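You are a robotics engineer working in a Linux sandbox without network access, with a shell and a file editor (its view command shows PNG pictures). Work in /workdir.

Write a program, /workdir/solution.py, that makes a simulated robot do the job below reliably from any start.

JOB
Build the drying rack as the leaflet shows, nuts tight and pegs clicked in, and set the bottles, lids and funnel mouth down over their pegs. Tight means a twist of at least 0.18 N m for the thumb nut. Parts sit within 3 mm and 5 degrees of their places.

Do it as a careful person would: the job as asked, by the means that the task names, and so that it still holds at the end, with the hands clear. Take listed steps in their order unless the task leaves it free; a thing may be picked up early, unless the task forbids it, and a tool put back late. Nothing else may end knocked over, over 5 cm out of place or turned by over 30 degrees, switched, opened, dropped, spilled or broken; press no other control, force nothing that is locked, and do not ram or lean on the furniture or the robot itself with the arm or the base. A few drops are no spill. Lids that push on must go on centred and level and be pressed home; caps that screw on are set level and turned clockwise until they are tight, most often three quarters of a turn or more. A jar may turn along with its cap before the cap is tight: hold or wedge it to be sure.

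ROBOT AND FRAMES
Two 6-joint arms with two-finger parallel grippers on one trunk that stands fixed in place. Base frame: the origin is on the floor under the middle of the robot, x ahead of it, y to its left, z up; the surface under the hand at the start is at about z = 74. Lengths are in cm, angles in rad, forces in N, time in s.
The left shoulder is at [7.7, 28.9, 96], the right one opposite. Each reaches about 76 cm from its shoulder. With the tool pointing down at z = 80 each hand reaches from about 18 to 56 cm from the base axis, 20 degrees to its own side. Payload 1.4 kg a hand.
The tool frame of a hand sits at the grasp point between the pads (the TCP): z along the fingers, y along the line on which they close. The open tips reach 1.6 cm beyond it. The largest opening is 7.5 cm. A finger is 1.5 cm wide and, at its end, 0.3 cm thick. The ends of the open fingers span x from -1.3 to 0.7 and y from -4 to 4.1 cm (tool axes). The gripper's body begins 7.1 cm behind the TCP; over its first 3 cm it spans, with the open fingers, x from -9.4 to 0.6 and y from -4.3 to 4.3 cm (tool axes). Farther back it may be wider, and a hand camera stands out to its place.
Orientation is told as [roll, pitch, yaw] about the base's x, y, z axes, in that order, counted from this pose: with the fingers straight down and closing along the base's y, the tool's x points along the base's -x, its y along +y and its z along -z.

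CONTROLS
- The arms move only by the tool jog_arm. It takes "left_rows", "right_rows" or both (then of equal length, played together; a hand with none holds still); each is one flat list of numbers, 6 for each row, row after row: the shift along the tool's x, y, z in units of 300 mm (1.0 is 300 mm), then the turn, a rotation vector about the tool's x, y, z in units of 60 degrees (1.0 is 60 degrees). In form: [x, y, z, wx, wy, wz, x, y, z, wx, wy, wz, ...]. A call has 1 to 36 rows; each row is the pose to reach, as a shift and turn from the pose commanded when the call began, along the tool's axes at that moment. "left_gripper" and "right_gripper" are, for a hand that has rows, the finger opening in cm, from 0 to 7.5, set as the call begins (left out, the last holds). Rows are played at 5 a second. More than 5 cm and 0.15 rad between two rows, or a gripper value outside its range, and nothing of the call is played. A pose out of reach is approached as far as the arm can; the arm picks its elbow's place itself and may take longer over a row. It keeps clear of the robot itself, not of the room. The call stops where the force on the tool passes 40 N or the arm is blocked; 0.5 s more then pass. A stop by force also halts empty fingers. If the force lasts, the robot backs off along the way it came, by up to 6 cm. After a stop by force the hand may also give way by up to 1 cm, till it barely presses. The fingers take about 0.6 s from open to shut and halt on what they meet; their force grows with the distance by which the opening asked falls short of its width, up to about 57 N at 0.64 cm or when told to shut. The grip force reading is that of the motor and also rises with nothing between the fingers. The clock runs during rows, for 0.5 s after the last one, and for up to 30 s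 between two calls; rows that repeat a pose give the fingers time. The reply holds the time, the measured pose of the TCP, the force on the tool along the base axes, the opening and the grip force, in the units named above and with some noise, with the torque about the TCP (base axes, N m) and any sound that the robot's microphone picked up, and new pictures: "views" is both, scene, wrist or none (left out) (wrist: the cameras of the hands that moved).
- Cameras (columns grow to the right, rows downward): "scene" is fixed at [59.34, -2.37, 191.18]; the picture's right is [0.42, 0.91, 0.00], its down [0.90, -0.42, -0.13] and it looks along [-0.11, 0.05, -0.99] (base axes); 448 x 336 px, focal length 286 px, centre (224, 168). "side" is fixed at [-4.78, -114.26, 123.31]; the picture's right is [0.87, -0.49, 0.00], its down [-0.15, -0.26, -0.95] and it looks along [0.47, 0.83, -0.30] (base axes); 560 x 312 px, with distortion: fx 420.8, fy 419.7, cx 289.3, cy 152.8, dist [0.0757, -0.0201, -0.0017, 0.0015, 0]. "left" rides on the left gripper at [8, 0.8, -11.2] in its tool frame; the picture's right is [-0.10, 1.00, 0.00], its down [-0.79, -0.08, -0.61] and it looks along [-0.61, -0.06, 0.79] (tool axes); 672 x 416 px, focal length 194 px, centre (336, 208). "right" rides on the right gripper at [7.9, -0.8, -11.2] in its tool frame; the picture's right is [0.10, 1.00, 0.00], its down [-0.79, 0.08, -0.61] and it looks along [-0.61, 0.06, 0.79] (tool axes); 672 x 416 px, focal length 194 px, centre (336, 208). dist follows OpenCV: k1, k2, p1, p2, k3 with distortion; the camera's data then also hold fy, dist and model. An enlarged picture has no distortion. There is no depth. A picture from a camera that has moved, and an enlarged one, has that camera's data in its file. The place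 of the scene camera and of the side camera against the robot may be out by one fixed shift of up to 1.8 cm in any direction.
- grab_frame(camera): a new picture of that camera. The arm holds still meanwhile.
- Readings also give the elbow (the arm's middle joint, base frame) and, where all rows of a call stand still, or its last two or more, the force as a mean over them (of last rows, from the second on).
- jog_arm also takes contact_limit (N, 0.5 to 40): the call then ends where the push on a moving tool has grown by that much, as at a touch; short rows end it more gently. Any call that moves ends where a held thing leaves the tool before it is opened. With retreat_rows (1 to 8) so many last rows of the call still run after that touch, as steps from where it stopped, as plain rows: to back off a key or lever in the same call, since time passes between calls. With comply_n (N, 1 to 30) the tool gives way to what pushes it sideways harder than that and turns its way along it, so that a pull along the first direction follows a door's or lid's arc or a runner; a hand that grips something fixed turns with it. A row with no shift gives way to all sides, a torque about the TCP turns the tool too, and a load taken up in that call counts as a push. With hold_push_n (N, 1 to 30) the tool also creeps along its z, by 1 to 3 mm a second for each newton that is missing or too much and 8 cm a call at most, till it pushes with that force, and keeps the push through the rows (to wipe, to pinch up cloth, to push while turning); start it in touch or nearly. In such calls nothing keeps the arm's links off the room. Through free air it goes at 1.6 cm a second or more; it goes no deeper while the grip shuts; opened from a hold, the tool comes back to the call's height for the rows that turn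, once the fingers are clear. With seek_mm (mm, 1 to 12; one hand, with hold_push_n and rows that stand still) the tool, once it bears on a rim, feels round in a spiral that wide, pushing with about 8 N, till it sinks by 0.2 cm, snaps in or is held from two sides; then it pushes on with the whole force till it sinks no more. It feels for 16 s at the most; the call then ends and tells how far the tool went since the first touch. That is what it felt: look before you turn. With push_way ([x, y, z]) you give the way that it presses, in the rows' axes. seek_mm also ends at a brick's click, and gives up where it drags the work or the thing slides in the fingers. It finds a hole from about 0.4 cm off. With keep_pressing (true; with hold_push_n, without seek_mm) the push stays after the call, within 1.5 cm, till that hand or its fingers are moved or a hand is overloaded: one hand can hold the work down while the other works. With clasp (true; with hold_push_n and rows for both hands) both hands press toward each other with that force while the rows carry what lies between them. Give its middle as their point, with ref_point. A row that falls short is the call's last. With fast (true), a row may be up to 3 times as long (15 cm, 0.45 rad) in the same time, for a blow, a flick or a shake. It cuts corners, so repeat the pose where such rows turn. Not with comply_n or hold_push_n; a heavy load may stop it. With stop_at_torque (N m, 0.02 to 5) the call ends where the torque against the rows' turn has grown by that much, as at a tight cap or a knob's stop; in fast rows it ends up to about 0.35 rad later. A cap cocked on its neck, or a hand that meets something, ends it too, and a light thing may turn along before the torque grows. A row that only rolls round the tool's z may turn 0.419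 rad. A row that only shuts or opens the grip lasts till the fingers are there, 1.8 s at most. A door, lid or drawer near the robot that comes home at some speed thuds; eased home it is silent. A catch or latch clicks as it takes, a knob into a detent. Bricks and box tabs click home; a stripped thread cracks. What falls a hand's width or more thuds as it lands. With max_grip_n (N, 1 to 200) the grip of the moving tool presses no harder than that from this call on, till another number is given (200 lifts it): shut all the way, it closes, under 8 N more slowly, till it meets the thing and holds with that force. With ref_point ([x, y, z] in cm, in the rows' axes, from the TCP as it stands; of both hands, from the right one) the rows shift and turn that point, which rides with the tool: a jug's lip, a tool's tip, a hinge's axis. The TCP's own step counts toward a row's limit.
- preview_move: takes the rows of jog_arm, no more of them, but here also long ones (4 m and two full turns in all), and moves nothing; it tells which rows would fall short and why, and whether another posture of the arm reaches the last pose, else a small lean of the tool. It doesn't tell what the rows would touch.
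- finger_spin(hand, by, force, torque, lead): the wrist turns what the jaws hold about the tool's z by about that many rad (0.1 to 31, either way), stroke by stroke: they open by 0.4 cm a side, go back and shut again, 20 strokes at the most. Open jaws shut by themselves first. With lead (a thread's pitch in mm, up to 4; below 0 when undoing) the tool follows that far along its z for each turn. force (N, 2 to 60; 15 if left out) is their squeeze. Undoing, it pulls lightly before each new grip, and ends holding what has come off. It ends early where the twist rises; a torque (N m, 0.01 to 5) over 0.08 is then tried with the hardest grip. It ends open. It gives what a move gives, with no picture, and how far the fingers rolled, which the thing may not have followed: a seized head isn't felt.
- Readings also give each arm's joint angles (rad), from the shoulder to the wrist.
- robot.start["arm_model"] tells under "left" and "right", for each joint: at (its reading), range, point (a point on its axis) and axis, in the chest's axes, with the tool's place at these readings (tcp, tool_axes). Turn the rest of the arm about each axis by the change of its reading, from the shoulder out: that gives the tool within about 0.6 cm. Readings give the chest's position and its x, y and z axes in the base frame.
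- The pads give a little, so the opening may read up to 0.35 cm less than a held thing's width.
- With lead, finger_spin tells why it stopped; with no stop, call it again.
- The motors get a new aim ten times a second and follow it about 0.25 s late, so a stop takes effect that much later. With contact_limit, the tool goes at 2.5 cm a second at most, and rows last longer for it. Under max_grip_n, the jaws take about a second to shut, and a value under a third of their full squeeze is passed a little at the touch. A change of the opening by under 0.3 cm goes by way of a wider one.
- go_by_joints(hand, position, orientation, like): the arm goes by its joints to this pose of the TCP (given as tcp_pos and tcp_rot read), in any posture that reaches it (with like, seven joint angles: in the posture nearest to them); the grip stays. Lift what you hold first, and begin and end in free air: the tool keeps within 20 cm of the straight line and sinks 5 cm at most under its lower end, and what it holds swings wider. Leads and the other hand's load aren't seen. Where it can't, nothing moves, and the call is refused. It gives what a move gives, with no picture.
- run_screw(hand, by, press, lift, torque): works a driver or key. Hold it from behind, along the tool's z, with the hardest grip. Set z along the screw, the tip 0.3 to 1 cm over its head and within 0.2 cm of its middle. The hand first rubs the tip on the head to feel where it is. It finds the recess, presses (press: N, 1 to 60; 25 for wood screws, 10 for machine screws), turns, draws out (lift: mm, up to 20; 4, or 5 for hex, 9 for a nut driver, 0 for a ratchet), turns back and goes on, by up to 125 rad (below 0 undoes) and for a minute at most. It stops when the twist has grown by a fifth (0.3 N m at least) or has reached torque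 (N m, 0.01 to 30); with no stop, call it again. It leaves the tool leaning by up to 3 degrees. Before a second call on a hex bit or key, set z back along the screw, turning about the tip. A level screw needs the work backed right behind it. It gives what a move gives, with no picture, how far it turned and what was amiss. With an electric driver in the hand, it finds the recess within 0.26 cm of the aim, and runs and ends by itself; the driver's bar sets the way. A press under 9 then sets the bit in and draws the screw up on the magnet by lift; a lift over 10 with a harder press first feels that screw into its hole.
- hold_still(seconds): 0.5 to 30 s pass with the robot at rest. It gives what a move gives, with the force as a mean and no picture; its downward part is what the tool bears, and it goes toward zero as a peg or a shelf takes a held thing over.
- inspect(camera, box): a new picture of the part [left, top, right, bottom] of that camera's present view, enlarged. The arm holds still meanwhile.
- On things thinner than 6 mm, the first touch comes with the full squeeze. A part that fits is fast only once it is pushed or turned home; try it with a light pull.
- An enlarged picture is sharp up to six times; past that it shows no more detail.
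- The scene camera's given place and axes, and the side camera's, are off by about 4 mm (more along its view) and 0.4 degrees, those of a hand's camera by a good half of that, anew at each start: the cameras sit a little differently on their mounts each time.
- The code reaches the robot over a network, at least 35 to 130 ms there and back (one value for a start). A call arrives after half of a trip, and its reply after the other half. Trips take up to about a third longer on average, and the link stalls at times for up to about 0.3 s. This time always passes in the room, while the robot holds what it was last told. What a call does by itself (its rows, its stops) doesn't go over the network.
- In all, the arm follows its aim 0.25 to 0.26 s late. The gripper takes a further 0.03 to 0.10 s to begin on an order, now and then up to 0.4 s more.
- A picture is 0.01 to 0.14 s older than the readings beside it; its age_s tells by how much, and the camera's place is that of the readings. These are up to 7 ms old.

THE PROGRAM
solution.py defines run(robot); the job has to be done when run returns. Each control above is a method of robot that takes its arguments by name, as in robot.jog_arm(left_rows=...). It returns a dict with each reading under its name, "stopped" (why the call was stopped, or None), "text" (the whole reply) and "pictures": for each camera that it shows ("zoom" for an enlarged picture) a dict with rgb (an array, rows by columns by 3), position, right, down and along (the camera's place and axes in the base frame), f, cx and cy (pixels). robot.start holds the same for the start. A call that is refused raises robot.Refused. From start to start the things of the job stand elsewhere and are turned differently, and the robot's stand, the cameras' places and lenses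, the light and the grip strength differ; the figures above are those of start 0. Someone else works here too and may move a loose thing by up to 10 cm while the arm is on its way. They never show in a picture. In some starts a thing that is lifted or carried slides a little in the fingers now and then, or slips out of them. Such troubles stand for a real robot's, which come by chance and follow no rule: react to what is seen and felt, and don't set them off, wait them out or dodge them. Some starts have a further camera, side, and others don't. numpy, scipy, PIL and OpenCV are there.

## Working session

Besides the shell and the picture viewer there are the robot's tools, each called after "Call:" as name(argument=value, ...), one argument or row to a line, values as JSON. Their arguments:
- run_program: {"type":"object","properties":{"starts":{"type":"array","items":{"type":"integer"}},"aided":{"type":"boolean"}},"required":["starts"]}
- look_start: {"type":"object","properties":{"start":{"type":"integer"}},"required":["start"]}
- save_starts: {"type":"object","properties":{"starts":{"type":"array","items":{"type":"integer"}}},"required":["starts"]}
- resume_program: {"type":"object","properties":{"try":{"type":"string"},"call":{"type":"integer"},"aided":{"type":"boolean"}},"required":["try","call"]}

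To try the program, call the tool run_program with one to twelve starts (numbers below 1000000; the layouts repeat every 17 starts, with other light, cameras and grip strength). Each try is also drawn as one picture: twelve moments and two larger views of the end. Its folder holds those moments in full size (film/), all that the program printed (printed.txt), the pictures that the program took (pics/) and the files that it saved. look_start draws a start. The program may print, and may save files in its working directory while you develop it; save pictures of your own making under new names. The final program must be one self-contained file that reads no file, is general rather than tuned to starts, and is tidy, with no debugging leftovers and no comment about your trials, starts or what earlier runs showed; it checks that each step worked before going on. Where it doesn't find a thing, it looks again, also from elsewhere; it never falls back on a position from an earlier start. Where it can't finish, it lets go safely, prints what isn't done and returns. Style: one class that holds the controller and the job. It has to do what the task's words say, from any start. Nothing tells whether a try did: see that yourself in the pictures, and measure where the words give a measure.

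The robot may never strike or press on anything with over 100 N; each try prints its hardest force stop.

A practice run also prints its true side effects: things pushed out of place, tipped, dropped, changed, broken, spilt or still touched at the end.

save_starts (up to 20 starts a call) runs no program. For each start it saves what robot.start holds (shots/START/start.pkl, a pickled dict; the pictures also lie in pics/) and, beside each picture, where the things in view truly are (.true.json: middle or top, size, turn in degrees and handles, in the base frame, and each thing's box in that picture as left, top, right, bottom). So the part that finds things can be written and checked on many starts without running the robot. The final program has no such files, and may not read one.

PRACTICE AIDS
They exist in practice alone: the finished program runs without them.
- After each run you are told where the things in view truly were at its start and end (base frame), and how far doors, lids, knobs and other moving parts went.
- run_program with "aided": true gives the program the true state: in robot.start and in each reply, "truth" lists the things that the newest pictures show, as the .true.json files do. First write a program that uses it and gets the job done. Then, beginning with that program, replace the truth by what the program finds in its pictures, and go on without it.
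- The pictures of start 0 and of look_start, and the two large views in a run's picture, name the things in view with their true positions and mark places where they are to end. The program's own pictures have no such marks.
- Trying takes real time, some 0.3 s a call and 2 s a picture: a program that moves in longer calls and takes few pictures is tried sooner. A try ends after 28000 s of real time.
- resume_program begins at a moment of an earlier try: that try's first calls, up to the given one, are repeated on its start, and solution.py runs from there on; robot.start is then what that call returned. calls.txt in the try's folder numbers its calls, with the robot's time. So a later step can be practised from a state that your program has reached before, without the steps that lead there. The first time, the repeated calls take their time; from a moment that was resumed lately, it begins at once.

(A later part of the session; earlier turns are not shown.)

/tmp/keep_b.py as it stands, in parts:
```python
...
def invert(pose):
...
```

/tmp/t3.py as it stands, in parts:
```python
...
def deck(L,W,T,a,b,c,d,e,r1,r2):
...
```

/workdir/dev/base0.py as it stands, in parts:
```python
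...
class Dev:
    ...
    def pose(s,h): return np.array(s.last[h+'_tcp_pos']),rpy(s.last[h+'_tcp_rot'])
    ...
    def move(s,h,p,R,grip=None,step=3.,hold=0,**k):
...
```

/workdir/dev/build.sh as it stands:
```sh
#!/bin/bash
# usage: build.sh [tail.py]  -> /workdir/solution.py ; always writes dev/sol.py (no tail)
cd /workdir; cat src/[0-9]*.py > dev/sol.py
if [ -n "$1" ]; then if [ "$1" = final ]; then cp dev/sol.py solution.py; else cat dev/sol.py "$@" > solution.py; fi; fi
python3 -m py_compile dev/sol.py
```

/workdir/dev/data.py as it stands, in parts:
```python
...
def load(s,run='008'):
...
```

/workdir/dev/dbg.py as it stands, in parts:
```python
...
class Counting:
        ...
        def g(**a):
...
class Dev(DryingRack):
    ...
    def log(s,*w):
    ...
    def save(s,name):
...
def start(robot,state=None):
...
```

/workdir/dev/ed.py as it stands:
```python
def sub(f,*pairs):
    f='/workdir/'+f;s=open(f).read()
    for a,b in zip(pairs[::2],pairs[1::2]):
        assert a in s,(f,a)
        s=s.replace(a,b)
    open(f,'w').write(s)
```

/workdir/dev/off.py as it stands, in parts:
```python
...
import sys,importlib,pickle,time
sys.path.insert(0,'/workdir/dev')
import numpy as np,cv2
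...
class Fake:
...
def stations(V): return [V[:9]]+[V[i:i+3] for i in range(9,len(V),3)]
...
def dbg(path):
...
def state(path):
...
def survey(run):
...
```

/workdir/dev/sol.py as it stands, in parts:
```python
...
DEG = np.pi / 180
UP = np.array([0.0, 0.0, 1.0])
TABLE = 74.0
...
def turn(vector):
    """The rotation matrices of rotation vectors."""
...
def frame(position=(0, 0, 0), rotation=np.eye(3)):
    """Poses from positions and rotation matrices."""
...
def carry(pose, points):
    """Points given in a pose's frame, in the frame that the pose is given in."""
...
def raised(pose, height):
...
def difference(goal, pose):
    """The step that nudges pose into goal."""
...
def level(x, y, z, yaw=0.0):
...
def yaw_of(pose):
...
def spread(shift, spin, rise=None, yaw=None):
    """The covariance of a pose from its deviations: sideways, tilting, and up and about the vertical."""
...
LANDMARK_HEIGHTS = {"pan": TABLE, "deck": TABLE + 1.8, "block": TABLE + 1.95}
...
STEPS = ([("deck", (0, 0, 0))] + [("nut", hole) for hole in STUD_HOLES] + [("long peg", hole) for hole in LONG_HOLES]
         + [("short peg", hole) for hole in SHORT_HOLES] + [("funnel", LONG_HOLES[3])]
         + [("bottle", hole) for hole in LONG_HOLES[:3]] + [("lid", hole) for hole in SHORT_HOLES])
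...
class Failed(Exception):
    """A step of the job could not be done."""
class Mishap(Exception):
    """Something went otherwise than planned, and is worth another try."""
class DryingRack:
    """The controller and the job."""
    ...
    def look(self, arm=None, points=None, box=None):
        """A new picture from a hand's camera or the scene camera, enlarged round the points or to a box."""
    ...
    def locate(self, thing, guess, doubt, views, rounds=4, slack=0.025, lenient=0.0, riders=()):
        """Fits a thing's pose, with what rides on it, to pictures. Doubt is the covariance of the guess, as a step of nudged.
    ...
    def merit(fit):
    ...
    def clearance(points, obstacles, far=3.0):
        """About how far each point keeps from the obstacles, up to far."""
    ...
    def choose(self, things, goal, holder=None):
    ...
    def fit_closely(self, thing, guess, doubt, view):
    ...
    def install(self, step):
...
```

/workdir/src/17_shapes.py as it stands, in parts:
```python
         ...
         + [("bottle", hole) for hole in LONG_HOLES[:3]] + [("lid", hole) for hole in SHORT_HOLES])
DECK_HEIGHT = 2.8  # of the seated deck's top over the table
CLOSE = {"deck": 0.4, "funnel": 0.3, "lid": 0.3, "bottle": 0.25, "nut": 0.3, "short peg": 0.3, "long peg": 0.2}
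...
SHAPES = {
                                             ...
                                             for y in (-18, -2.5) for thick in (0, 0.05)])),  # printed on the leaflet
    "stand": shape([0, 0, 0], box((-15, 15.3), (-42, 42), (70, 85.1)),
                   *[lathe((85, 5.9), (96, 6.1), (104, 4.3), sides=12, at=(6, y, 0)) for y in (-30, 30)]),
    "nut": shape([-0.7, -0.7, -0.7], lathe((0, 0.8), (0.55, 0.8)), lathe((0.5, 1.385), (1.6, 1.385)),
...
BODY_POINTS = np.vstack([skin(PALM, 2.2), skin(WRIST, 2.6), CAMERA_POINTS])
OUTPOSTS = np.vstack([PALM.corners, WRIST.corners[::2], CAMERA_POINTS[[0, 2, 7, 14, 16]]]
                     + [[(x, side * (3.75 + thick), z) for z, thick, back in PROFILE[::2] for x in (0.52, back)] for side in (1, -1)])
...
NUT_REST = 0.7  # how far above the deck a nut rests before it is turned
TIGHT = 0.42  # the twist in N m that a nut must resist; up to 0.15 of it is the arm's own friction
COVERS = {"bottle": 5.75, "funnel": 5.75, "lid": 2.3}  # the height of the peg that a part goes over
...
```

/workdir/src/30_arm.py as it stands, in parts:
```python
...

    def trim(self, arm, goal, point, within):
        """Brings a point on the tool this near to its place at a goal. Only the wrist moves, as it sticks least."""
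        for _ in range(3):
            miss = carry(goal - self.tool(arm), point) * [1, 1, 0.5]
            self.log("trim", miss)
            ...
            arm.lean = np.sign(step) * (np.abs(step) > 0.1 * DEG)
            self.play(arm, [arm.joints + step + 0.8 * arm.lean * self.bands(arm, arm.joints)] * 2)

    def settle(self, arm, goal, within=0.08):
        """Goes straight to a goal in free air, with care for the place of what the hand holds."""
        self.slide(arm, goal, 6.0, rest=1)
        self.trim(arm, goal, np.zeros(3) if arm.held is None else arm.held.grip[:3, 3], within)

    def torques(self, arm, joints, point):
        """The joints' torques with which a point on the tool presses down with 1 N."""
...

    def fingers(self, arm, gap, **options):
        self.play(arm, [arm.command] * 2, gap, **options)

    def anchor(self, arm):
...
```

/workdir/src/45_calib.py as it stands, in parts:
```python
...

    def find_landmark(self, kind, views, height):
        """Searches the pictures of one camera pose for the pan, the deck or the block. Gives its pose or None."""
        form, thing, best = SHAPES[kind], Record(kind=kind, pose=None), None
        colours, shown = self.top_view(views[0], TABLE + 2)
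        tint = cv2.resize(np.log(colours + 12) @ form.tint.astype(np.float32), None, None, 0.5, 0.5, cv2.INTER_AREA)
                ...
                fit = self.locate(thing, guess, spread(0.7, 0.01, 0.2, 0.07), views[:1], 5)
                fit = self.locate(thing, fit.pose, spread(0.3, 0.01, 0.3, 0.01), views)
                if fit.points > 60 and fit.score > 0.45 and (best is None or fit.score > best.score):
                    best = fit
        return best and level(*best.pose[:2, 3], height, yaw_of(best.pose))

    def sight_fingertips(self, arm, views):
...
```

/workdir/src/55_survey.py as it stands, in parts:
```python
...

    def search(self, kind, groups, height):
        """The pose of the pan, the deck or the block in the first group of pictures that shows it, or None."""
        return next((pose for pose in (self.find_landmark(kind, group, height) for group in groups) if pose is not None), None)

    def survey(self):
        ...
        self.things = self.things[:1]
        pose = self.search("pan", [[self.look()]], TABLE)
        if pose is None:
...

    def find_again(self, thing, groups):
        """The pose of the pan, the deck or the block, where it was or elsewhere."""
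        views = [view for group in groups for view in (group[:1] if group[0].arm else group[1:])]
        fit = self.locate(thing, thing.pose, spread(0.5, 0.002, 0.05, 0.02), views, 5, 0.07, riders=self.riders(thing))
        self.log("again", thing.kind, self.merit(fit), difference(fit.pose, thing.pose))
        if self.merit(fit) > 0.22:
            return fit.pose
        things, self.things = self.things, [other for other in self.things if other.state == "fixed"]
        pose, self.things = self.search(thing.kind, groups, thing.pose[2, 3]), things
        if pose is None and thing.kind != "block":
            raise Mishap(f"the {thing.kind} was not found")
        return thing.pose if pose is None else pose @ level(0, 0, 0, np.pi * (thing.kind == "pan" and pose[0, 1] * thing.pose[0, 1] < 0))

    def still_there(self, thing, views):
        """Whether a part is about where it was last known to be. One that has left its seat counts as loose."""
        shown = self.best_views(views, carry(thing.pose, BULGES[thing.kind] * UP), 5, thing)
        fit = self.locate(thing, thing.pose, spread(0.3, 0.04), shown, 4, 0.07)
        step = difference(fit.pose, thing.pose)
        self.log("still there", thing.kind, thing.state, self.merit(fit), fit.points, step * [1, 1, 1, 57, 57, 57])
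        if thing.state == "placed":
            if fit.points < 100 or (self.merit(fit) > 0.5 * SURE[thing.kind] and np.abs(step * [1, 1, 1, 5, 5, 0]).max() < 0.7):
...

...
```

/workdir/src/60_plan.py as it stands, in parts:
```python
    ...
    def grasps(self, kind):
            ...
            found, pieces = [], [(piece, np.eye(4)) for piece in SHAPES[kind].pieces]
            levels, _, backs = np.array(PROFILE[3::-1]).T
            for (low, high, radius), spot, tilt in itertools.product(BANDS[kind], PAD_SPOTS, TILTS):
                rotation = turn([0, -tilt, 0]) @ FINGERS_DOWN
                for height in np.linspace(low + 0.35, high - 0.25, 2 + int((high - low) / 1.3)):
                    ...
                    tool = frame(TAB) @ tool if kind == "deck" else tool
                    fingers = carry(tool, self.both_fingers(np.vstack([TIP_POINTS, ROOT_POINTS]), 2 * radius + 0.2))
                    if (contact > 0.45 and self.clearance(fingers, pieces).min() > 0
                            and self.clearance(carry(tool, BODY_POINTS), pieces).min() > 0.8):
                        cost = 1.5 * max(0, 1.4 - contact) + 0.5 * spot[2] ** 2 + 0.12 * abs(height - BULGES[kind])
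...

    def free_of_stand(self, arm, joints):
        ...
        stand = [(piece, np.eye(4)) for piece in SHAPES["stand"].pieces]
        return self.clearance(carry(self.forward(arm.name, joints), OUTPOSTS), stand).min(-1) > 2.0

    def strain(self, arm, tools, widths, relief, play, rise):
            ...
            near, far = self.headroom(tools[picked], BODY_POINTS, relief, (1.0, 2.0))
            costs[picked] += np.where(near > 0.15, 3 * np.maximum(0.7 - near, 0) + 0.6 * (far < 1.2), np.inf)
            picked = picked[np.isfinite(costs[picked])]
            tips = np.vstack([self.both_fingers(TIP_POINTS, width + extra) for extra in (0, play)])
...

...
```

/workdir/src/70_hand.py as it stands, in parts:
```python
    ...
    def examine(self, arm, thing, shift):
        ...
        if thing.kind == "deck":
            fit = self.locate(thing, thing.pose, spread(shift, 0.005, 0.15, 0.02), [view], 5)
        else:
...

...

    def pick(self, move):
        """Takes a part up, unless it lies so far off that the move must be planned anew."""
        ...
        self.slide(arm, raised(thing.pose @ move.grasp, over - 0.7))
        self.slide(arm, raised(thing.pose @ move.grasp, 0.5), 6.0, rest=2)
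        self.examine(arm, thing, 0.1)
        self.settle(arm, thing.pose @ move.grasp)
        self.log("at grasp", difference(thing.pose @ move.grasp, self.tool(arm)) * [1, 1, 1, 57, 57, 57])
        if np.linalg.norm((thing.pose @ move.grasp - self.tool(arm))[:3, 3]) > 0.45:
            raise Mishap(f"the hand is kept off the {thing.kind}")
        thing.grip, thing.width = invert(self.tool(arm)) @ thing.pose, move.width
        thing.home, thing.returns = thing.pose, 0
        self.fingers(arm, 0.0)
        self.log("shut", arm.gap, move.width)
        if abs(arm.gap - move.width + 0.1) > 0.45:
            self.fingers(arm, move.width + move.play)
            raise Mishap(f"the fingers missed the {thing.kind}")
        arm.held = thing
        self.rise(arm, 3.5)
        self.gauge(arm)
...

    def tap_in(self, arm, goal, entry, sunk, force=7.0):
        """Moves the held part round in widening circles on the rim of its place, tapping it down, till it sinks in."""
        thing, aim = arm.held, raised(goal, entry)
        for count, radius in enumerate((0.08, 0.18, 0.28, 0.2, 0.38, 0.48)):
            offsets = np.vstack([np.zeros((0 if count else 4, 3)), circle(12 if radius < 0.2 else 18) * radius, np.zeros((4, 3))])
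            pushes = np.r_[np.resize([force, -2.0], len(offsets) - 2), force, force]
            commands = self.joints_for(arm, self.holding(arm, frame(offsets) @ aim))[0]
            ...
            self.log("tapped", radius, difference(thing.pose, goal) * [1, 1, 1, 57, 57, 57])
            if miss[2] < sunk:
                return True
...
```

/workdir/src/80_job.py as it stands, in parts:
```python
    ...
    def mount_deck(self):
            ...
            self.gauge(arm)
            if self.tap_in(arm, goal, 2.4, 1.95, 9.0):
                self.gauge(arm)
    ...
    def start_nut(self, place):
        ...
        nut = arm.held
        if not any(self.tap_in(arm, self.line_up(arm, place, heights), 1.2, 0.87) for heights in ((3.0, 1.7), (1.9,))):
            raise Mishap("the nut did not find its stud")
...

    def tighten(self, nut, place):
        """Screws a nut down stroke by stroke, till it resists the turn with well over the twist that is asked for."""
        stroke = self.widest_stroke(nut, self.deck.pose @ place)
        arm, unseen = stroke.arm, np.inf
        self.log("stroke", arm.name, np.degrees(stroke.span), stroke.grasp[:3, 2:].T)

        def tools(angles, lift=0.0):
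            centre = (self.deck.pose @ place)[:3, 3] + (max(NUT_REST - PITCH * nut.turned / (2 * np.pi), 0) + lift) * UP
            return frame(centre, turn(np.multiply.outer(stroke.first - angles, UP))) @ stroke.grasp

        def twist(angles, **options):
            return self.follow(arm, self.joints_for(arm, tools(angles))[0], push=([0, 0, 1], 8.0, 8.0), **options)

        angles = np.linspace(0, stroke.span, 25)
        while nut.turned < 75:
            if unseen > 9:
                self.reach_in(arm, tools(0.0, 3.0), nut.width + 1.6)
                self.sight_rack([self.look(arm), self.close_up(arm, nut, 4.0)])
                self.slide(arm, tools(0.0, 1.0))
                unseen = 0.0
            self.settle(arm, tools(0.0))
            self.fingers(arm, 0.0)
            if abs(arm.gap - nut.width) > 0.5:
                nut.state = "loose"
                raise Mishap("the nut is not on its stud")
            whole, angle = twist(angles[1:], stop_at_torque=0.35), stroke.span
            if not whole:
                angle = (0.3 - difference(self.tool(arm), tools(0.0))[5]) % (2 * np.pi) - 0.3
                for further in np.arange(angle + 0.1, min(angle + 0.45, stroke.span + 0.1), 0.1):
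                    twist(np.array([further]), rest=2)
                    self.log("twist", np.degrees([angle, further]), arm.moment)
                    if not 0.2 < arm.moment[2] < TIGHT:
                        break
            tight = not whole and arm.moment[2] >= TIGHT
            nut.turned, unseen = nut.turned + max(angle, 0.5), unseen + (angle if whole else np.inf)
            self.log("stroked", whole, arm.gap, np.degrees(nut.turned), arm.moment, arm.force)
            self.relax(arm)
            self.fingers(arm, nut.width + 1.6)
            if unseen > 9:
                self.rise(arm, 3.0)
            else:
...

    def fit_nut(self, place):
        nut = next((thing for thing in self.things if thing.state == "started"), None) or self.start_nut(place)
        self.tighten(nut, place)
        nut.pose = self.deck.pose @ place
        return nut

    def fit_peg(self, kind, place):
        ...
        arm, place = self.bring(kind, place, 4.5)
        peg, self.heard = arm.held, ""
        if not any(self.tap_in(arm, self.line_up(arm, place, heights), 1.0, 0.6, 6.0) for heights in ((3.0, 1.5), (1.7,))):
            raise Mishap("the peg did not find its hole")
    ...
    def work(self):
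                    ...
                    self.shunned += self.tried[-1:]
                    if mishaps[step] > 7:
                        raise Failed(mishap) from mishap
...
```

```bash
cd /workdir; cp -r src /tmp/src_041; cat > /tmp/e1.py <<'E'
import sys; sys.path.insert(0,'/workdir/dev')
from ed import sub
# stand
sub('src/17_shapes.py',
'''box((-15, 15.3), (-42, 42), (70, 85.1)),
                   *[lathe((85, 5.9), (96, 6.1), (104, 4.3), sides=12''','''box((-16, 16.3), (-43, 43), (70, 86.1)),
                   *[lathe((85, 6.9), (96, 7.1), (105, 5.3), sides=12''',
'''OUTPOSTS =''','''SIGHT_LINE = np.linspace([8, 0, -11.2], [0, 0, 2.5], 14)[2:-4]  # from the camera toward the fingertips
OUTPOSTS =''',
'''TIGHT = 0.42''','''FREE_RUN = 32.0  # how far a nut turns at least before it meets the deck
TIGHT = 0.42''')
sub('src/60_plan.py','stand).min(-1) > 2.0','stand).min(-1) > 1.0',
'''            costs[picked] += np.where(near > 0.15, 3 * np.maximum(0.7 - near, 0) + 0.6 * (far < 1.2), np.inf)
''','''            sight, = self.headroom(tools[picked], SIGHT_LINE, relief, (0.5,))
            costs[picked] += np.where(near > 0.15, 3 * np.maximum(0.7 - near, 0) + 0.6 * (far < 1.2) + 0.8 * np.maximum(-sight, 0), np.inf)
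''',
'''            levels, _, backs = np.array(PROFILE[3::-1]).T
''','''            levels, _, backs = np.array(PROFILE[3::-1]).T
            finger = np.vstack([skin(FINGER[0], 0.25), ROOT_POINTS])
''',
'''                    fingers = carry(tool, self.both_fingers(np.vstack([TIP_POINTS, ROOT_POINTS]), 2 * radius + 0.2))
                    if (contact > 0.45 and self.clearance(fingers, pieces).min() > 0
''','''                    fingers = carry(np.array([tool, raised(tool, -0.22)]), self.both_fingers(finger, 2 * radius + 0.2))
                    if (contact > 0.45 and self.clearance(fingers, pieces).min() > 0
''')
# landmarks
sub('src/45_calib.py','''    def find_landmark(self, kind, views, height):
        """Searches the pictures of one camera pose for the pan, the deck or the block. Gives its pose or None."""
        form, thing, best = SHAPES[kind], Record(kind=kind, pose=None), None
''','''    def landmark_fits(self, kind, views, height):
        """Fits of the pan, the deck or the block, wherever it seems to be in the pictures of one camera pose."""
        form, thing = SHAPES[kind], Record(kind=kind, pose=None)
''','''                fit = self.locate(thing, fit.pose, spread(0.3, 0.01, 0.3, 0.01), views)
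                if fit.points > 60 and fit.score > 0.45 and (best is None or fit.score > best.score):
                    best = fit
        return best and level(*best.pose[:2, 3], height, yaw_of(best.pose))
''','''                yield self.locate(thing, fit.pose, spread(0.3, 0.01, 0.3, 0.01), views)
''')
sub('src/55_survey.py','''    def search(self, kind, groups, height):
        """The pose of the pan, the deck or the block in the first group of pictures that shows it, or None."""
        return next((pose for pose in (self.find_landmark(kind, group, height) for group in groups) if pose is not None), None)
''','''    def search(self, kind, groups, height, least=0.38):
        """The pose of the pan, the deck or the block in the first group of pictures that shows it well, or in the best."""
        best = Record(score=0.0, points=0)
        for group in groups:
            if self.merit(best) < PLAIN:
                best = max([best, *self.landmark_fits(kind, group, height)], key=self.merit)
        self.log("search", kind, self.merit(best))
        return level(*best.pose[:2, 3], height, yaw_of(best.pose)) if self.merit(best) > least else None
''','''self.search("pan", [[self.look()]], TABLE)''','''self.search("pan", [[self.look()]], TABLE, PLAIN)''')
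sub('src/17_shapes.py','''DECK_HEIGHT =''','''PLAIN = 0.56  # the merit of a fit that leaves no doubt about the pan, the deck or the block
DECK_HEIGHT =''')
# arm
sub('src/30_arm.py','''    def trim(self, arm, goal, point, within):
        """Brings a point on the tool this near to its place at a goal. Only the wrist moves, as it sticks least."""
        for _ in range(3):
''','''    def settle(self, arm, goal, within=0.08):
        """Goes straight to a goal in free air. The wrist, which sticks least, then trims the place of what the hand holds."""
        path, point = self.line(arm, goal), np.zeros(3) if arm.held is None else arm.held.grip[:3, 3]
        self.follow(arm, path, 6.0, rest=1)
        for _ in range(3):
''','''            self.play(arm, [arm.joints + step + 0.8 * arm.lean * self.bands(arm, arm.joints)] * 2)

    def settle(self, arm, goal, within=0.08):
        """Goes straight to a goal in free air, with care for the place of what the hand holds."""
        self.slide(arm, goal, 6.0, rest=1)
        self.trim(arm, goal, np.zeros(3) if arm.held is None else arm.held.grip[:3, 3], within)
''','''            path[-1, 3:5] = (arm.joints + step + 0.8 * arm.lean * self.bands(arm, arm.joints))[3:5]
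            self.play(arm, [path[-1]] * 2)
''','''    def fingers(self, arm, gap, **options):
        self.play(arm, [arm.command] * 2, gap, **options)
''','''    def fingers(self, arm, gap, squeeze=200):
        self.play(arm, [arm.command] * 2, gap, max_grip_n=squeeze)
''')
# hand
sub('src/70_hand.py','''        self.slide(arm, raised(thing.pose @ move.grasp, 0.5), 6.0, rest=2)
        self.examine(arm, thing, 0.1)
        self.settle(arm, thing.pose @ move.grasp)
        self.log("at grasp", difference(thing.pose @ move.grasp, self.tool(arm)) * [1, 1, 1, 57, 57, 57])
        if np.linalg.norm((thing.pose @ move.grasp - self.tool(arm))[:3, 3]) > 0.45:
            raise Mishap(f"the hand is kept off the {thing.kind}")
        thing.grip, thing.width = invert(self.tool(arm)) @ thing.pose, move.width
        thing.home, thing.returns = thing.pose, 0
        self.fingers(arm, 0.0)
        self.log("shut", arm.gap, move.width)
        if abs(arm.gap - move.width + 0.1) > 0.45:
            self.fingers(arm, move.width + move.play)
            raise Mishap(f"the fingers missed the {thing.kind}")
        arm.held = thing
''','''        self.surround(arm, thing, move.grasp)
        thing.grip, thing.width = invert(self.tool(arm)) @ thing.pose, move.width
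        thing.home, thing.returns = thing.pose, 0
        for squeeze in (8, 200):
            self.fingers(arm, 0.0, squeeze)
            self.log("shut", arm.gap, move.width)
            if abs(arm.gap - move.width + 0.05) > 0.5:
                self.fingers(arm, move.width + move.play)
                raise Mishap(f"the fingers missed the {thing.kind}")
        arm.held = thing
''','''    def pick(self, move):''','''    def surround(self, arm, thing, grasp):
        """Lowers the open fingers round a part, and does so once more if they come to rest too high or too low."""
        lift = 0.0
        for _ in range(3):
            self.slide(arm, raised(thing.pose @ grasp, lift + 0.6), 6.0, rest=2)
            self.examine(arm, thing, 0.1)
            self.settle(arm, raised(thing.pose @ grasp, lift))
            miss = (thing.pose @ grasp - self.tool(arm))[:3, 3]
            self.log("at grasp", miss)
            if np.abs(miss).max() < 0.18:
                return
            lift += 0.6 * np.clip(miss[2], -0.3, 0.5)
            self.slide(arm, raised(thing.pose @ grasp, 1.8))
        raise Mishap(f"the hand is kept off the {thing.kind}")

    def pick(self, move):''',
'''spread(shift, 0.005, 0.15, 0.02), [view], 5)''','''spread(shift, 0.01, 0.15, 0.02), [view], 5)''',
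'''    def tap_in(self, arm, goal, entry, sunk, force=7.0):
        """Moves the held part round in widening circles on the rim of its place, tapping it down, till it sinks in."""
        thing, aim = arm.held, raised(goal, entry)
''','''    def tap_in(self, arm, goal, entry, sunk, tap, press):
        """Taps the held part down in widening circles on the rim of its place, with a press after each, till it sinks in."""
        thing, aim, self.heard = arm.held, raised(goal, entry), ""
''','''np.r_[np.resize([force, -2.0], len(offsets) - 2), force, force]''','''np.r_[np.resize([tap, -2.0], len(offsets) - 2), tap, press]''',
'''            if miss[2] < sunk:''','''            if miss[2] < sunk or "snap" in self.heard:''')
sub('src/80_job.py','self.tap_in(arm, goal, 2.4, 1.95, 9.0)','self.tap_in(arm, goal, 2.4, 1.95, 9, 9)',
'1.2, 0.87) for','1.2, 0.87, 7, 8) for','1.0, 0.6, 6.0) for','1.0, 0.5, 6, 14) for','peg, self.heard = arm.held, ""','peg = arm.held')
s=open('/workdir/src/80_job.py').read()
a=s.index('    def tighten'); b=s.index('    def fit_nut')
s=s[:a]+'''    def tighten(self, nut, place):
        """Screws a nut down stroke by stroke, at last in small steps, till it resists with well over the twist asked for."""
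        stroke = self.widest_stroke(nut, self.deck.pose @ place)
        arm, middle, unseen, twist = stroke.arm, stroke.span / 2, np.inf, 0.0
        self.log("stroke", arm.name, np.degrees(stroke.span), stroke.grasp[:3, 2:].T)

        def tools(angles, lift=0.0):
            centre = (self.deck.pose @ place)[:3, 3] + (max(NUT_REST - PITCH * nut.turned / (2 * np.pi), 0) + lift) * UP
            return frame(centre, turn(np.multiply.outer(stroke.first - angles, UP))) @ stroke.grasp

        def swing(start, end, **options):
            angles = np.linspace(start, end, 2 + int(abs(end - start) / 0.15))[1:]
            return self.follow(arm, self.joints_for(arm, tools(angles))[0], **options)

        while twist < TIGHT:
            if nut.turned > 2.5 * FREE_RUN:
                raise Failed("a nut does not get tight")
            if unseen > 9:
                self.reach_in(arm, tools(middle, 3.0), nut.width + 1.6)
                self.sight_rack([self.look(arm), self.close_up(arm, nut, 4.0)])
                self.slide(arm, tools(middle), 6.0)
                swing(middle, 0.0, rest=1)
                unseen = 0.0
            self.settle(arm, tools(0.0))
            self.fingers(arm, 0.0)
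            if abs(arm.gap - nut.width) > 0.5:
                nut.state = "loose"
                raise Mishap("the nut is not on its stud")
            angle, twist = np.clip(FREE_RUN - nut.turned, 0.1, stroke.span), 0.0
            if not swing(0.0, angle, push=([0, 0, 1], 2, 2), stop_at_torque=0.4):
                angle, unseen = (0.3 - difference(self.tool(arm), tools(0.0))[5]) % (2 * np.pi) - 0.3, np.inf
            while angle < stroke.span - 0.1 and twist < TIGHT and arm.gap > nut.width - 0.5:
                step = 0.2 if arm.moment[2] < 0.2 else 0.08
                push = 4 + 14 * np.clip(arm.moment[2], 0, TIGHT)  # it keeps the pan from turning along
                swing(angle, angle + step, push=([0, 0, 1], push, push), rest=1)
                angle, twist = angle + step, arm.moment[2]
                self.log("twist", np.degrees(nut.turned + angle), arm.moment, arm.gap)
            nut.turned, unseen = nut.turned + max(angle, 0.5), unseen + angle
            self.log("stroked", arm.gap, np.degrees(nut.turned), arm.moment, arm.force)
            self.relax(arm)
            self.fingers(arm, nut.width + 1.6)
            if unseen > 9 or twist >= TIGHT:
                swing(angle, middle)
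                self.rise(arm, 3.0)
            else:
                swing(angle, 0.0, rest=1)
        return arm

'''+s[b:]
s=s.replace('''        self.tighten(nut, place)
        nut.pose = self.deck.pose @ place
''','''        arm = self.tighten(nut, place)
        nut.pose = self.deck.pose @ place
        if self.survey_part(arm, nut, place)[1] > 0.45:
            raise Mishap("the nut is not down")
''')
open('/workdir/src/80_job.py','w').write(s)
E
python3 /tmp/e1.py; dev/build.sh; cat > dev/x17.py <<'E'
from off import *
s=DryingRack(Fake(0))
for k in BANDS:
    t0=time.time();g,w,ti,dr=s.grasps(k)
    f=skin(FINGER[0],.25)
    print(k,len(g),round(time.time()-t0,1),len(f))
    if 'peg' in k:
        for tilt in np.unique(ti):
            if -1<tilt<1 and round(tilt/DEG)%15==0:
                m=np.flatnonzero(ti==tilt); m=m[np.argsort(dr[m])[:4]]
                print('  ',round(tilt/DEG),[(round(w[i],1),round(carry(g[i],f)[:,2].min(),2),round(dr[i],2)) for i in m].__repr__().replace('np.float64',''))
E
dev/py x17.py
```

```text
deck 210 1.9 1222
nut 480 1.7 1222
long peg 843 10.9 1222
   -45 [((0.9), (2.89), (0.37)), ((0.9), (3.76), (0.47)), ((0.9), (4.64), (0.58)), ((0.9), (3.13), (0.59))]
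   -30 [((0.9), (2.83), (0.37)), ((0.9), (3.7), (0.47)), ((0.9), (4.58), (0.58)), ((0.9), (3.19), (0.59))]
   -15 [((0.9), (2.86), (0.37)), ((0.9), (3.74), (0.47)), ((0.9), (2.43), (0.49)), ((0.9), (4.61), (0.58))]
   0 [((0.9), (3.0), (0.37)), ((0.9), (3.88), (0.47)), ((0.9), (2.62), (0.49)), ((0.9), (4.75), (0.58))]
   15 [((0.9), (2.85), (0.37)), ((0.9), (3.72), (0.47)), ((0.9), (2.5), (0.49)), ((0.9), (4.6), (0.58))]
   30 [((0.9), (2.8), (0.37)), ((0.9), (3.68), (0.47)), ((0.9), (2.44), (0.49)), ((0.9), (4.55), (0.58))]
   45 [((0.9), (2.87), (0.37)), ((0.9), (3.74), (0.47)), ((0.9), (2.45), (0.49)), ((0.9), (3.33), (0.59))]
short peg 499 6.1 1222
   -45 [((1.9), (-0.16), (0.79)), ((1.9), (0.14), (0.79)), ((1.9), (0.08), (1.01)), ((1.9), (0.38), (1.01))]
   -30 [((1.9), (-0.22), (0.79)), ((1.9), (0.08), (0.79)), ((1.9), (0.14), (1.01)), ((1.9), (0.44), (1.01))]
   -15 [((1.9), (0.11), (0.79)), ((1.9), (-0.19), (0.79)), ((1.9), (0.56), (1.01)), ((1.9), (0.26), (1.01))]
   0 [((1.9), (0.25), (0.79)), ((1.9), (-0.05), (0.79)), ((1.9), (0.75), (1.01)), ((1.9), (0.45), (1.01))]
   15 [((1.9), (0.1), (0.79)), ((1.9), (-0.2), (0.79)), ((1.9), (0.62), (1.01)), ((1.9), (0.32), (1.01))]
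   30 [((1.9), (-0.25), (0.79)), ((1.9), (0.05), (0.79)), ((1.9), (0.26), (1.01)), ((1.9), (0.56), (1.01))]
   45 [((1.9), (-0.18), (0.79)), ((1.9), (0.12), (0.79)), ((1.9), (0.28), (1.01)), ((1.9), (0.58), (1.01))]
bottle 989 7.7 1222
funnel 373 3.7 1222
lid 510 2.0 1222
```

```bash
cd /workdir; cat > /tmp/e2.py <<'E'
import sys; sys.path.insert(0,'/workdir/dev')
from ed import sub
sub('src/60_plan.py','''            finger = np.vstack([skin(FINGER[0], 0.25), ROOT_POINTS])
''','''            pad = [(x, 0, z) for z in np.arange(1.6, -1, -0.3) for x in np.linspace(0.52, np.interp(z, levels, backs), 8)]
            finger = np.vstack([pad, TIP_POINTS, ROOT_POINTS])
''')
E
python3 /tmp/e2.py; dev/build.sh; cat > dev/x17.py <<'E'
from off import *
s=DryingRack(Fake(0))
for k in BANDS:
    t0=time.time();g,w,ti,dr=s.grasps(k)
    f=TIP_POINTS
    print(k,len(g),round(time.time()-t0,1))
    if 'short peg' in k:
        low=carry(g,f)[:,:,2].min(1)
        for tilt in np.unique(ti):
            if -.6<tilt<1:
                m=np.flatnonzero((ti==tilt)&(low>1.05)); m=m[np.argsort(dr[m])[:5]]
                print('  ',round(tilt/DEG),[(round(w[i],1),round(low[i],2),round(dr[i],2)) for i in m].__repr__().replace('np.float64',''))
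E
dev/py x17.py; cat dev/plans.py | head -30
```

```text
deck 224 0.5
nut 480 0.5
long peg 864 1.0
short peg 500 0.6
   -30 [((1.9), (1.23), (2.07)), ((0.8), (2.38), (2.21))]
   -22 [((1.9), (1.25), (2.1)), ((1.9), (1.06), (2.1)), ((0.8), (2.4), (2.24)), ((0.8), (2.21), (2.24))]
   -15 [((1.9), (1.28), (2.12)), ((1.9), (1.15), (2.12)), ((0.8), (2.43), (2.26)), ((0.8), (2.3), (2.26))]
   -7 [((1.9), (1.08), (1.59)), ((1.9), (1.25), (2.14)), ((1.9), (1.31), (2.14)), ((0.8), (2.46), (2.27)), ((0.8), (2.4), (2.27))]
   0 [((1.9), (1.15), (1.61)), ((1.9), (1.05), (1.7)), ((1.9), (1.05), (1.7)), ((1.9), (1.35), (2.14)), ((1.9), (1.35), (2.14))]
   7 [((1.9), (1.08), (1.59)), ((1.9), (1.31), (2.14)), ((1.9), (1.25), (2.14)), ((0.8), (2.4), (2.27)), ((0.8), (2.46), (2.27))]
   15 [((1.9), (1.15), (2.12)), ((1.9), (1.28), (2.12)), ((0.8), (2.3), (2.26)), ((0.8), (2.43), (2.26))]
   22 [((1.9), (1.06), (2.1)), ((1.9), (1.25), (2.1)), ((0.8), (2.21), (2.24)), ((0.8), (2.4), (2.24))]
   30 [((1.9), (1.23), (2.07)), ((0.8), (2.38), (2.21))]
   38 [((1.9), (1.22), (2.02))]
   45 [((1.9), (1.21), (1.95))]
   49 [((1.9), (1.21), (1.95))]
   52 [((1.9), (1.21), (1.98))]
   55 [((1.9), (1.22), (2.0))]
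bottle 989 0.7
funnel 384 0.4
lid 510 0.3
from off import *
import glob,json,os
def world(st):
    T={}
    for f in glob.glob(f'/workdir/shots/{st}/pics/*.true.json'):
        d=json.load(open(f));d=d if isinstance(d,list) else d.get('things',d)
        for t in d: T[(t['name'],tuple(t['centre']))]=t
    s=DryingRack(Fake(st));T=list(T.values());pan=[t for t in T if t['name']=='drip pan'][0];s.pan=Record(kind='pan',pose=tpose(pan),state='placed');s.things.append(s.pan)
    px,py=pan['centre'][:2];b=[t['centre'] for t in T if 'bottle' in t['name']];by=np.mean(b,0)[1]
    s.things+=[Record(kind='deck tray',pose=level(px-2.5,py+32.5,74),state='fixed'),Record(kind='block tray',pose=level(b[0][0]+10.9,by,74),state='fixed'),Record(kind='block',pose=level(b[0][0]+13.5,by,75.95),state='fixed'),Record(kind='leaflet',pose=level(px+19,py,74),state='fixed')]
    for t in T:
        if t is pan: continue
        k=KIND[t['name']];p=tpose(t)
        if 'peg' in k and t['size'][2]<2.9+(k=='long peg')*2:
            p=along(np.array(t['centre'])-SHAPES[k].length/2*np.array([np.cos(t['yaw']*DEG),np.sin(t['yaw']*DEG),0]),[np.cos(t['yaw']*DEG),np.sin(t['yaw']*DEG),0]);p[2,3]=max(p[2,3],74.95)
        s.things.append(Record(kind=k,pose=p,state='loose'))
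    for a in s.arms.values(): a.base[4]=.8*DEG
    return s
def job(s,verbose=os.environ.get('V','')):
    seat=raised(s.pan.pose,2.8);out=[]
    L=[('deck',(0,0,0))]+[('nut',h) for h in STUD_HOLES[::-1]]+[('long peg',np.array(h)-UP) for h in LONG_HOLES]+[('short peg',np.array(h)-UP) for h in SHORT_HOLES]+[('funnel',LONG_HOLES[3])]+[('bottle',h) for h in LONG_HOLES[:3]]+[('lid',h) for h in SHORT_HOLES[::-1]]
    for k,h in L:
        goal=seat@frame(h);txt=k[0]+k[-1]+':'
        for leg in range(5):
            C=[t for t in s.things if t.kind==k and t.state=='loose']
            if not C: s.things.append(Record(kind=k,pose=goal,state='placed'));txt='';break
            m=s.choose(C,goal)
            if m.cost==np.inf: txt+=f'INF{[t.pose[:2,3].round().tolist() for t in C]}';C[0].pose=goal;C[0].state='placed';break
            tilt=np.degrees(np.arctan2(m.grasp[0,2],-m.grasp[2,2]));txt+=f'{m.arm.name[0].upper()}{tilt:.0f}({m.cost:.1f})'
            if verbose and k in verbose: print(k,m.arm.name,round(m.cost,1),'grasp',m.grasp[:3,3],*[(p[:3,3],np.degrees(s.joints_for(m.arm,p@m.grasp)[0]).round()) for p in (m.start,m.end)])
```

```bash
cd /workdir; cat > /tmp/e3.py <<'E'
import sys; sys.path.insert(0,'/workdir/dev')
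s=open('/workdir/src/55_survey.py').read()
a=s.index('    def find_again'); b=s.index('    def still_there')
s=s[:a]+'''    def find_again(self, thing, groups):
        """The pose of the pan, the deck or the block, where it was or elsewhere. A loose one may have landed askew."""
        views = [view for group in groups for view in (group[:1] if group[0].arm else group[1:])]
        loose, fits = thing.state == "loose", []
        fit = self.locate(thing, thing.pose, spread(0.5, 0.002, 0.05, 0.02), views, 5, 0.07, riders=self.riders(thing))
        self.log("again", thing.kind, self.merit(fit), difference(fit.pose, thing.pose))
        if self.merit(fit) > (PLAIN if loose else 0.22):
            return fit.pose
        things, self.things = self.things, [other for other in self.things if other.state == "fixed"]
        pose, self.things = self.search(thing.kind, groups, LANDMARK_HEIGHTS[thing.kind] if loose else thing.pose[2, 3]), things
        if pose is not None and not loose:
            return pose @ level(0, 0, 0, np.pi * (pose[0, 1] * thing.pose[0, 1] < 0))
        if pose is not None:
            fits = [self.locate(thing, raised(pose, rise), spread(0.4, 0.03, 0.6, 0.02), views, 6, 0.07) for rise in (0, 1.5, 3)]
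        fit = max([fit] + fits, key=self.merit)
        if self.merit(fit) < 0.22 and thing.kind != "block":
            raise Mishap(f"the {thing.kind} was not found")
        return fit.pose

'''+s[b:]
open('/workdir/src/55_survey.py','w').write(s)
from ed import sub
sub('src/80_job.py','''                    if mishaps[step] > 7:''','''                    if step == 0 and mishaps[step] % 3 == 0:  # the first survey itself may have been wrong
                        self.deck = None
                    if mishaps[step] > 7:''')
E
python3 /tmp/e3.py; dev/build.sh; cat > dev/x18.py <<'E'
from off import *
DryingRack.log=lambda s,*a: print('   ',*a) if a[0] in('search','again') else None
def stock(run,n):
    s=state(f'{run}/state_stock{n}.pkl');s.arms,s.scene_error,s.things,V=pickle.load(open(f'/workdir/runs/{run}/stock{n}.pkl','rb'))
    s.pan=s.things[1];s.deck=s.things[2]
    for v in V: v.rgb=cv2.imdecode(v.rgb,1)
    return s,V
if __name__=='__main__':
    s,V=stock('041_start27',2); print(s.deck.pose[:3,3]); s.deck.pose[2,3]=78.77
    p=s.find_again(s.deck,stations(V));print(p)
    for run in ('041_start30','041_start24','041_start26','041_start29','041_start37','038_start23'):
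        s,V=survey(run);s.things=s.things[:1];G=stations(V);print(run)
        for k in LANDMARK_HEIGHTS: print(s.search(k,[G[0][:1]] if k=='pan' else G,LANDMARK_HEIGHTS[k])[:2,3])
    s,V=stock('041_start28',max(int(f[5:-4]) for f in __import__('os').listdir('/workdir/runs/041_start28') if f.startswith('stock')))
    s.shunned=[]
    L=[t for t in s.things if t.kind=='long peg' and t.state=='loose'];print([t.pose[:3,3] for t in L])
    m=s.choose(L,s.deck.pose@s.place(6));print(m.cost,m.arm.name,np.degrees(m.tilt),m.final,carry(m.start@m.grasp,m.arm.camera[:3,3]))
    for n in ('28/dbg/103','28/dbg/105','38/dbg/072','38/dbg/073','32/dbg/111','33/dbg/168'):
        s,t,v,d=dbg('041_start'+n);f=s.fit_closely(t,t.pose,spread(.35,.07,.2),v);print(n,round(d['score'],2),round(f.score,2),f.points,s.merit(f),f.pose[:3,3]-t.pose[:3,3])
E
dev/py x18.py
```

```text
[48.4  33.65 78.77]
    again deck 0.044708746642510344 [-0.18 -0.24 -0.02  0.   -0.   -0.  ]
    search deck 0.7240282583968933
[[ 1.    0.03  0.01 48.61]
 [-0.03  1.    0.   33.81]
 [-0.01 -0.01  1.   76.07]
 [ 0.    0.    0.    1.  ]]
041_start30
    search pan 0.6794817914443625
[43.82 -3.11]
    search deck 0.7503290236753991
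[41.51 24.54]
    search block 0.7138538883693859
[ 43.91 -35.77]
041_start24
    search pan 0.7221839892612134
[43.63  2.11]
    search deck 0.7823250947250694
[38.37 29.15]
    search block 0.7438010678594352
[ 43.91 -30.49]
041_start26
    search pan 0.7243112307003939
[53.06  7.04]
    search deck 0.7992073887643384
[50.6  35.26]
    search block 0.6775472045904254
[ 53.28 -25.57]
041_start29
    search pan 0.7579672949443438
[43.59  1.67]
    search deck 0.7739612578249494
[41.19 30.03]
    search block 0.712111123324944
[ 43.85 -30.63]
041_start37
    search pan 0.728317863850818
[53.83 12.3 ]
    search deck 0.776610770035398
[51.21 40.48]
    search block 0.7185913432093328
[ 52.7  -18.81]
038_start23
    search pan 0.6420612466622238
[53.21  7.41]
    search deck 0.8342306870533713
[50.68 35.66]
    search block 0.7212445339831925
[ 53.6  -25.12]
[array([ 18.46, -16.62,  74.2 ])]
4.4039503011871215 left -22.5 False [ 16.02 -16.4   92.4 ]
28/dbg/103 0.04 0.11 49 0.06987315361233272 [0.18 0.07 0.01]
28/dbg/105 0.18 0.31 48 0.20435675530898553 [ 0.01 -0.1  -0.06]
38/dbg/072 0.33 0.93 19 0.4035301782583751 [ 0.03  0.13 -0.1 ]
38/dbg/073 0.09 0.0 0 0.0 [0. 0. 0.]
32/dbg/111 0.08 0.12 56 0.08176218707970423 [ 0.11  0.15 -0.02]
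33/dbg/168 0.26 0.83 33 0.4732880021860187 [0.24 0.01 0.05]
```

```bash
cd /workdir; cat > dev/t_b.py <<'E'
def steps(s):
    s.survey()
    for k in (0,1,3,7):
        s.log("STEP",k,STEPS[k][0]); s.install(k); s.save(str(k))
E
dev/build.sh dev/dbg.py dev/t_b.py
```

```text
(no output)
```

Call:
run_program(
  starts=[11,14,34],
)

```text
start 11: the program ran to its end; ended at 578 s after 321 calls; force stops 0; side effects: none; picture: runs/043_start11/film.png
truly, at the start (base frame, cm): drip pan middle [38.6, -8.0, 76.0], turned -90.0 degrees; peg deck middle [36.1, 20.2, 76.2], turned 0.0 degrees; wide-mouth bottle middle [25.3, -33.1, 76.7], turned 90.0 degrees; deep lid middle [29.3, 42.3, 75.3], turned 164.0 degrees; wide-mouth bottle middle [25.3, -40.7, 76.7], turned 90.0 degrees; deep lid middle [37.5, 41.2, 75.3], turned -169.0 degrees; wide-mouth bottle middle [25.3, -48.3, 76.7], turned 90.0 degrees; deep lid middle [21.2, 30.2, 75.9], turned 74.0 degrees; small funnel middle [62.5, 22.1, 77.3], turned 129.0 degrees; thumb nut middle [52.3, -33.0, 75.4], turned 162.0 degrees; thumb nut middle [51.0, -43.0, 75.4], turned -63.0 degrees; long peg middle [22.0, -55.9, 77.4], turned 21.0 degrees; long peg middle [18.2, -16.3, 77.4], turned 6.0 degrees; long peg middle [27.1, -53.8, 77.4], turned 132.0 degrees; long peg middle [40.4, -56.6, 77.4], turned -141.0 degrees; short peg middle [26.1, -17.5, 75.6], turned -100.0 degrees
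truly, at the end (base frame, cm): drip pan middle [38.5, -8.2, 76.0], turned -91.0 degrees; peg deck middle [38.4, -8.2, 77.2], turned -91.0 degrees; wide-mouth bottle middle [25.3, -33.1, 76.7], turned 90.0 degrees; deep lid middle [29.3, 42.3, 75.3], turned 164.0 degrees; wide-mouth bottle middle [25.3, -40.7, 76.7], turned 90.0 degrees; deep lid middle [37.5, 41.2, 75.3], turned -169.0 degrees; wide-mouth bottle middle [25.3, -48.3, 76.7], turned 90.0 degrees; deep lid middle [21.2, 30.2, 75.9], turned 74.0 degrees; small funnel middle [62.5, 22.1, 77.3], turned 129.0 degrees; thumb nut middle [52.3, -33.0, 75.4], turned 162.0 degrees; thumb nut middle [38.3, -22.4, 77.6], turned -92.0 degrees; long peg middle [22.0, -55.9, 77.4], turned 21.0 degrees; long peg middle [18.2, -16.3, 77.4], turned 6.0 degrees; long peg middle [27.1, -53.8, 77.4], turned 132.0 degrees; long peg middle [41.5, 1.0, 79.2], turned -66.0 degrees; short peg middle [34.7, -1.2, 77.3], turned -83.0 degrees

start 14: the program ran to its end; ended at 589 s after 324 calls; force stops 0; side effects: none; picture: runs/043_start14/film.png
truly, at the start (base frame, cm): drip pan middle [43.6, -3.0, 76.0], turned -90.0 degrees; peg deck middle [41.1, 25.2, 76.2], turned 0.0 degrees; wide-mouth bottle middle [30.3, -28.1, 76.7], turned 90.0 degrees; deep lid middle [41.0, 44.9, 75.3], turned -144.0 degrees; wide-mouth bottle middle [30.3, -35.7, 76.7], turned 90.0 degrees; deep lid middle [30.7, 47.3, 75.3], turned 39.0 degrees; wide-mouth bottle middle [30.3, -43.3, 76.7], turned 90.0 degrees; deep lid middle [27.7, 38.3, 75.9], turned 9.0 degrees; small funnel middle [69.6, 24.0, 77.3], turned -79.0 degrees; thumb nut middle [60.6, -44.9, 74.8], turned -41.0 degrees; thumb nut middle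 [37.9, -56.0, 74.8], turned 160.0 degrees; long peg middle [24.7, -1.7, 77.4], turned 177.0 degrees; long peg middle [57.4, -10.9, 77.4], turned -166.0 degrees; long peg middle [42.4, -48.9, 77.4], turned -177.0 degrees; long peg middle [61.8, -36.2, 77.4], turned 36.0 degrees; short peg middle [26.1, -22.1, 75.6], turned 155.0 degrees
truly, at the end (base frame, cm): drip pan middle [43.4, -3.2, 76.0], turned -91.0 degrees; peg deck middle [43.4, -3.1, 77.2], turned -91.0 degrees; wide-mouth bottle middle [30.3, -28.1, 76.7], turned 90.0 degrees; deep lid middle [41.0, 44.9, 75.3], turned -144.0 degrees; wide-mouth bottle middle [30.3, -35.7, 76.7], turned 90.0 degrees; deep lid middle [30.7, 47.3, 75.3], turned 39.0 degrees; wide-mouth bottle middle [30.3, -43.3, 76.7], turned 90.0 degrees; deep lid middle [27.7, 38.3, 75.9], turned 9.0 degrees; small funnel middle [69.6, 24.0, 77.3], turned -79.0 degrees; thumb nut middle [60.6, -44.9, 74.8], turned -41.0 degrees; thumb nut middle [43.2, -17.4, 77.6], turned -108.0 degrees; long peg middle [46.4, 6.2, 79.2], turned -155.0 degrees; long peg middle [57.4, -10.9, 77.4], turned -166.0 degrees; long peg middle [42.4, -48.9, 77.4], turned -177.0 degrees; long peg middle [61.8, -36.2, 77.4], turned 36.0 degrees; short peg middle [26.1, -22.1, 75.6], turned 155.0 degrees

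start 34: the program ran to its end; ended at 419 s after 170 calls; force stops 0; side effects: dr deck is still touched; picture: runs/043_start34/film.png
truly, at the start (base frame, cm): drip pan middle [53.6, 7.0, 76.0], turned -90.0 degrees; peg deck middle [51.1, 35.2, 76.2], turned 0.0 degrees; wide-mouth bottle middle [40.3, -18.1, 76.7], turned 90.0 degrees; deep lid middle [41.7, 45.6, 75.9], turned -12.0 degrees; wide-mouth bottle middle [40.3, -25.7, 76.7], turned 90.0 degrees; deep lid middle [47.2, 56.4, 75.3], turned 109.0 degrees; wide-mouth bottle middle [40.3, -33.3, 76.7], turned 90.0 degrees; deep lid middle [63.2, 45.0, 75.9], turned 2.0 degrees; small funnel middle [64.9, 57.2, 77.3], turned 70.0 degrees; thumb nut middle [65.9, 13.3, 74.8], turned -26.0 degrees; thumb nut middle [70.0, -29.5, 74.8], turned -70.0 degrees; long peg middle [74.1, -37.1, 77.4], turned 161.0 degrees; long peg middle [49.2, -42.4, 77.4], turned 78.0 degrees; long peg middle [35.2, -12.8, 77.4], turned 12.0 degrees; long peg middle [64.1, -41.5, 77.4], turned -141.0 degrees; short peg middle [34.5, 6.1, 75.6], turned 90.0 degrees
truly, at the end (base frame, cm): drip pan middle [53.6, 7.0, 76.0], turned -90.0 degrees; peg deck middle [53.9, 7.4, 79.6], turned -91.0 degrees; wide-mouth bottle middle [40.3, -18.1, 76.7], turned 90.0 degrees; deep lid middle [41.7, 45.6, 75.9], turned -12.0 degrees; wide-mouth bottle middle [40.3, -25.7, 76.7], turned 90.0 degrees; deep lid middle [47.2, 56.4, 75.3], turned 109.0 degrees; wide-mouth bottle middle [40.3, -33.3, 76.7], turned 90.0 degrees; deep lid middle [63.2, 45.0, 75.9], turned 2.0 degrees; small funnel middle [64.9, 57.2, 77.3], turned 70.0 degrees; thumb nut middle [65.9, 13.3, 74.8], turned -26.0 degrees; thumb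 nut middle [70.0, -29.5, 74.8], turned -70.0 degrees; long peg middle [74.1, -37.1, 77.4], turned 161.0 degrees; long peg middle [49.2, -42.4, 77.4], turned 78.0 degrees; long peg middle [35.2, -12.8, 77.4], turned 12.0 degrees; long peg middle [64.1, -41.5, 77.4], turned -141.0 degrees; short peg middle [34.5, 6.1, 75.6], turned 90.0 degrees
```

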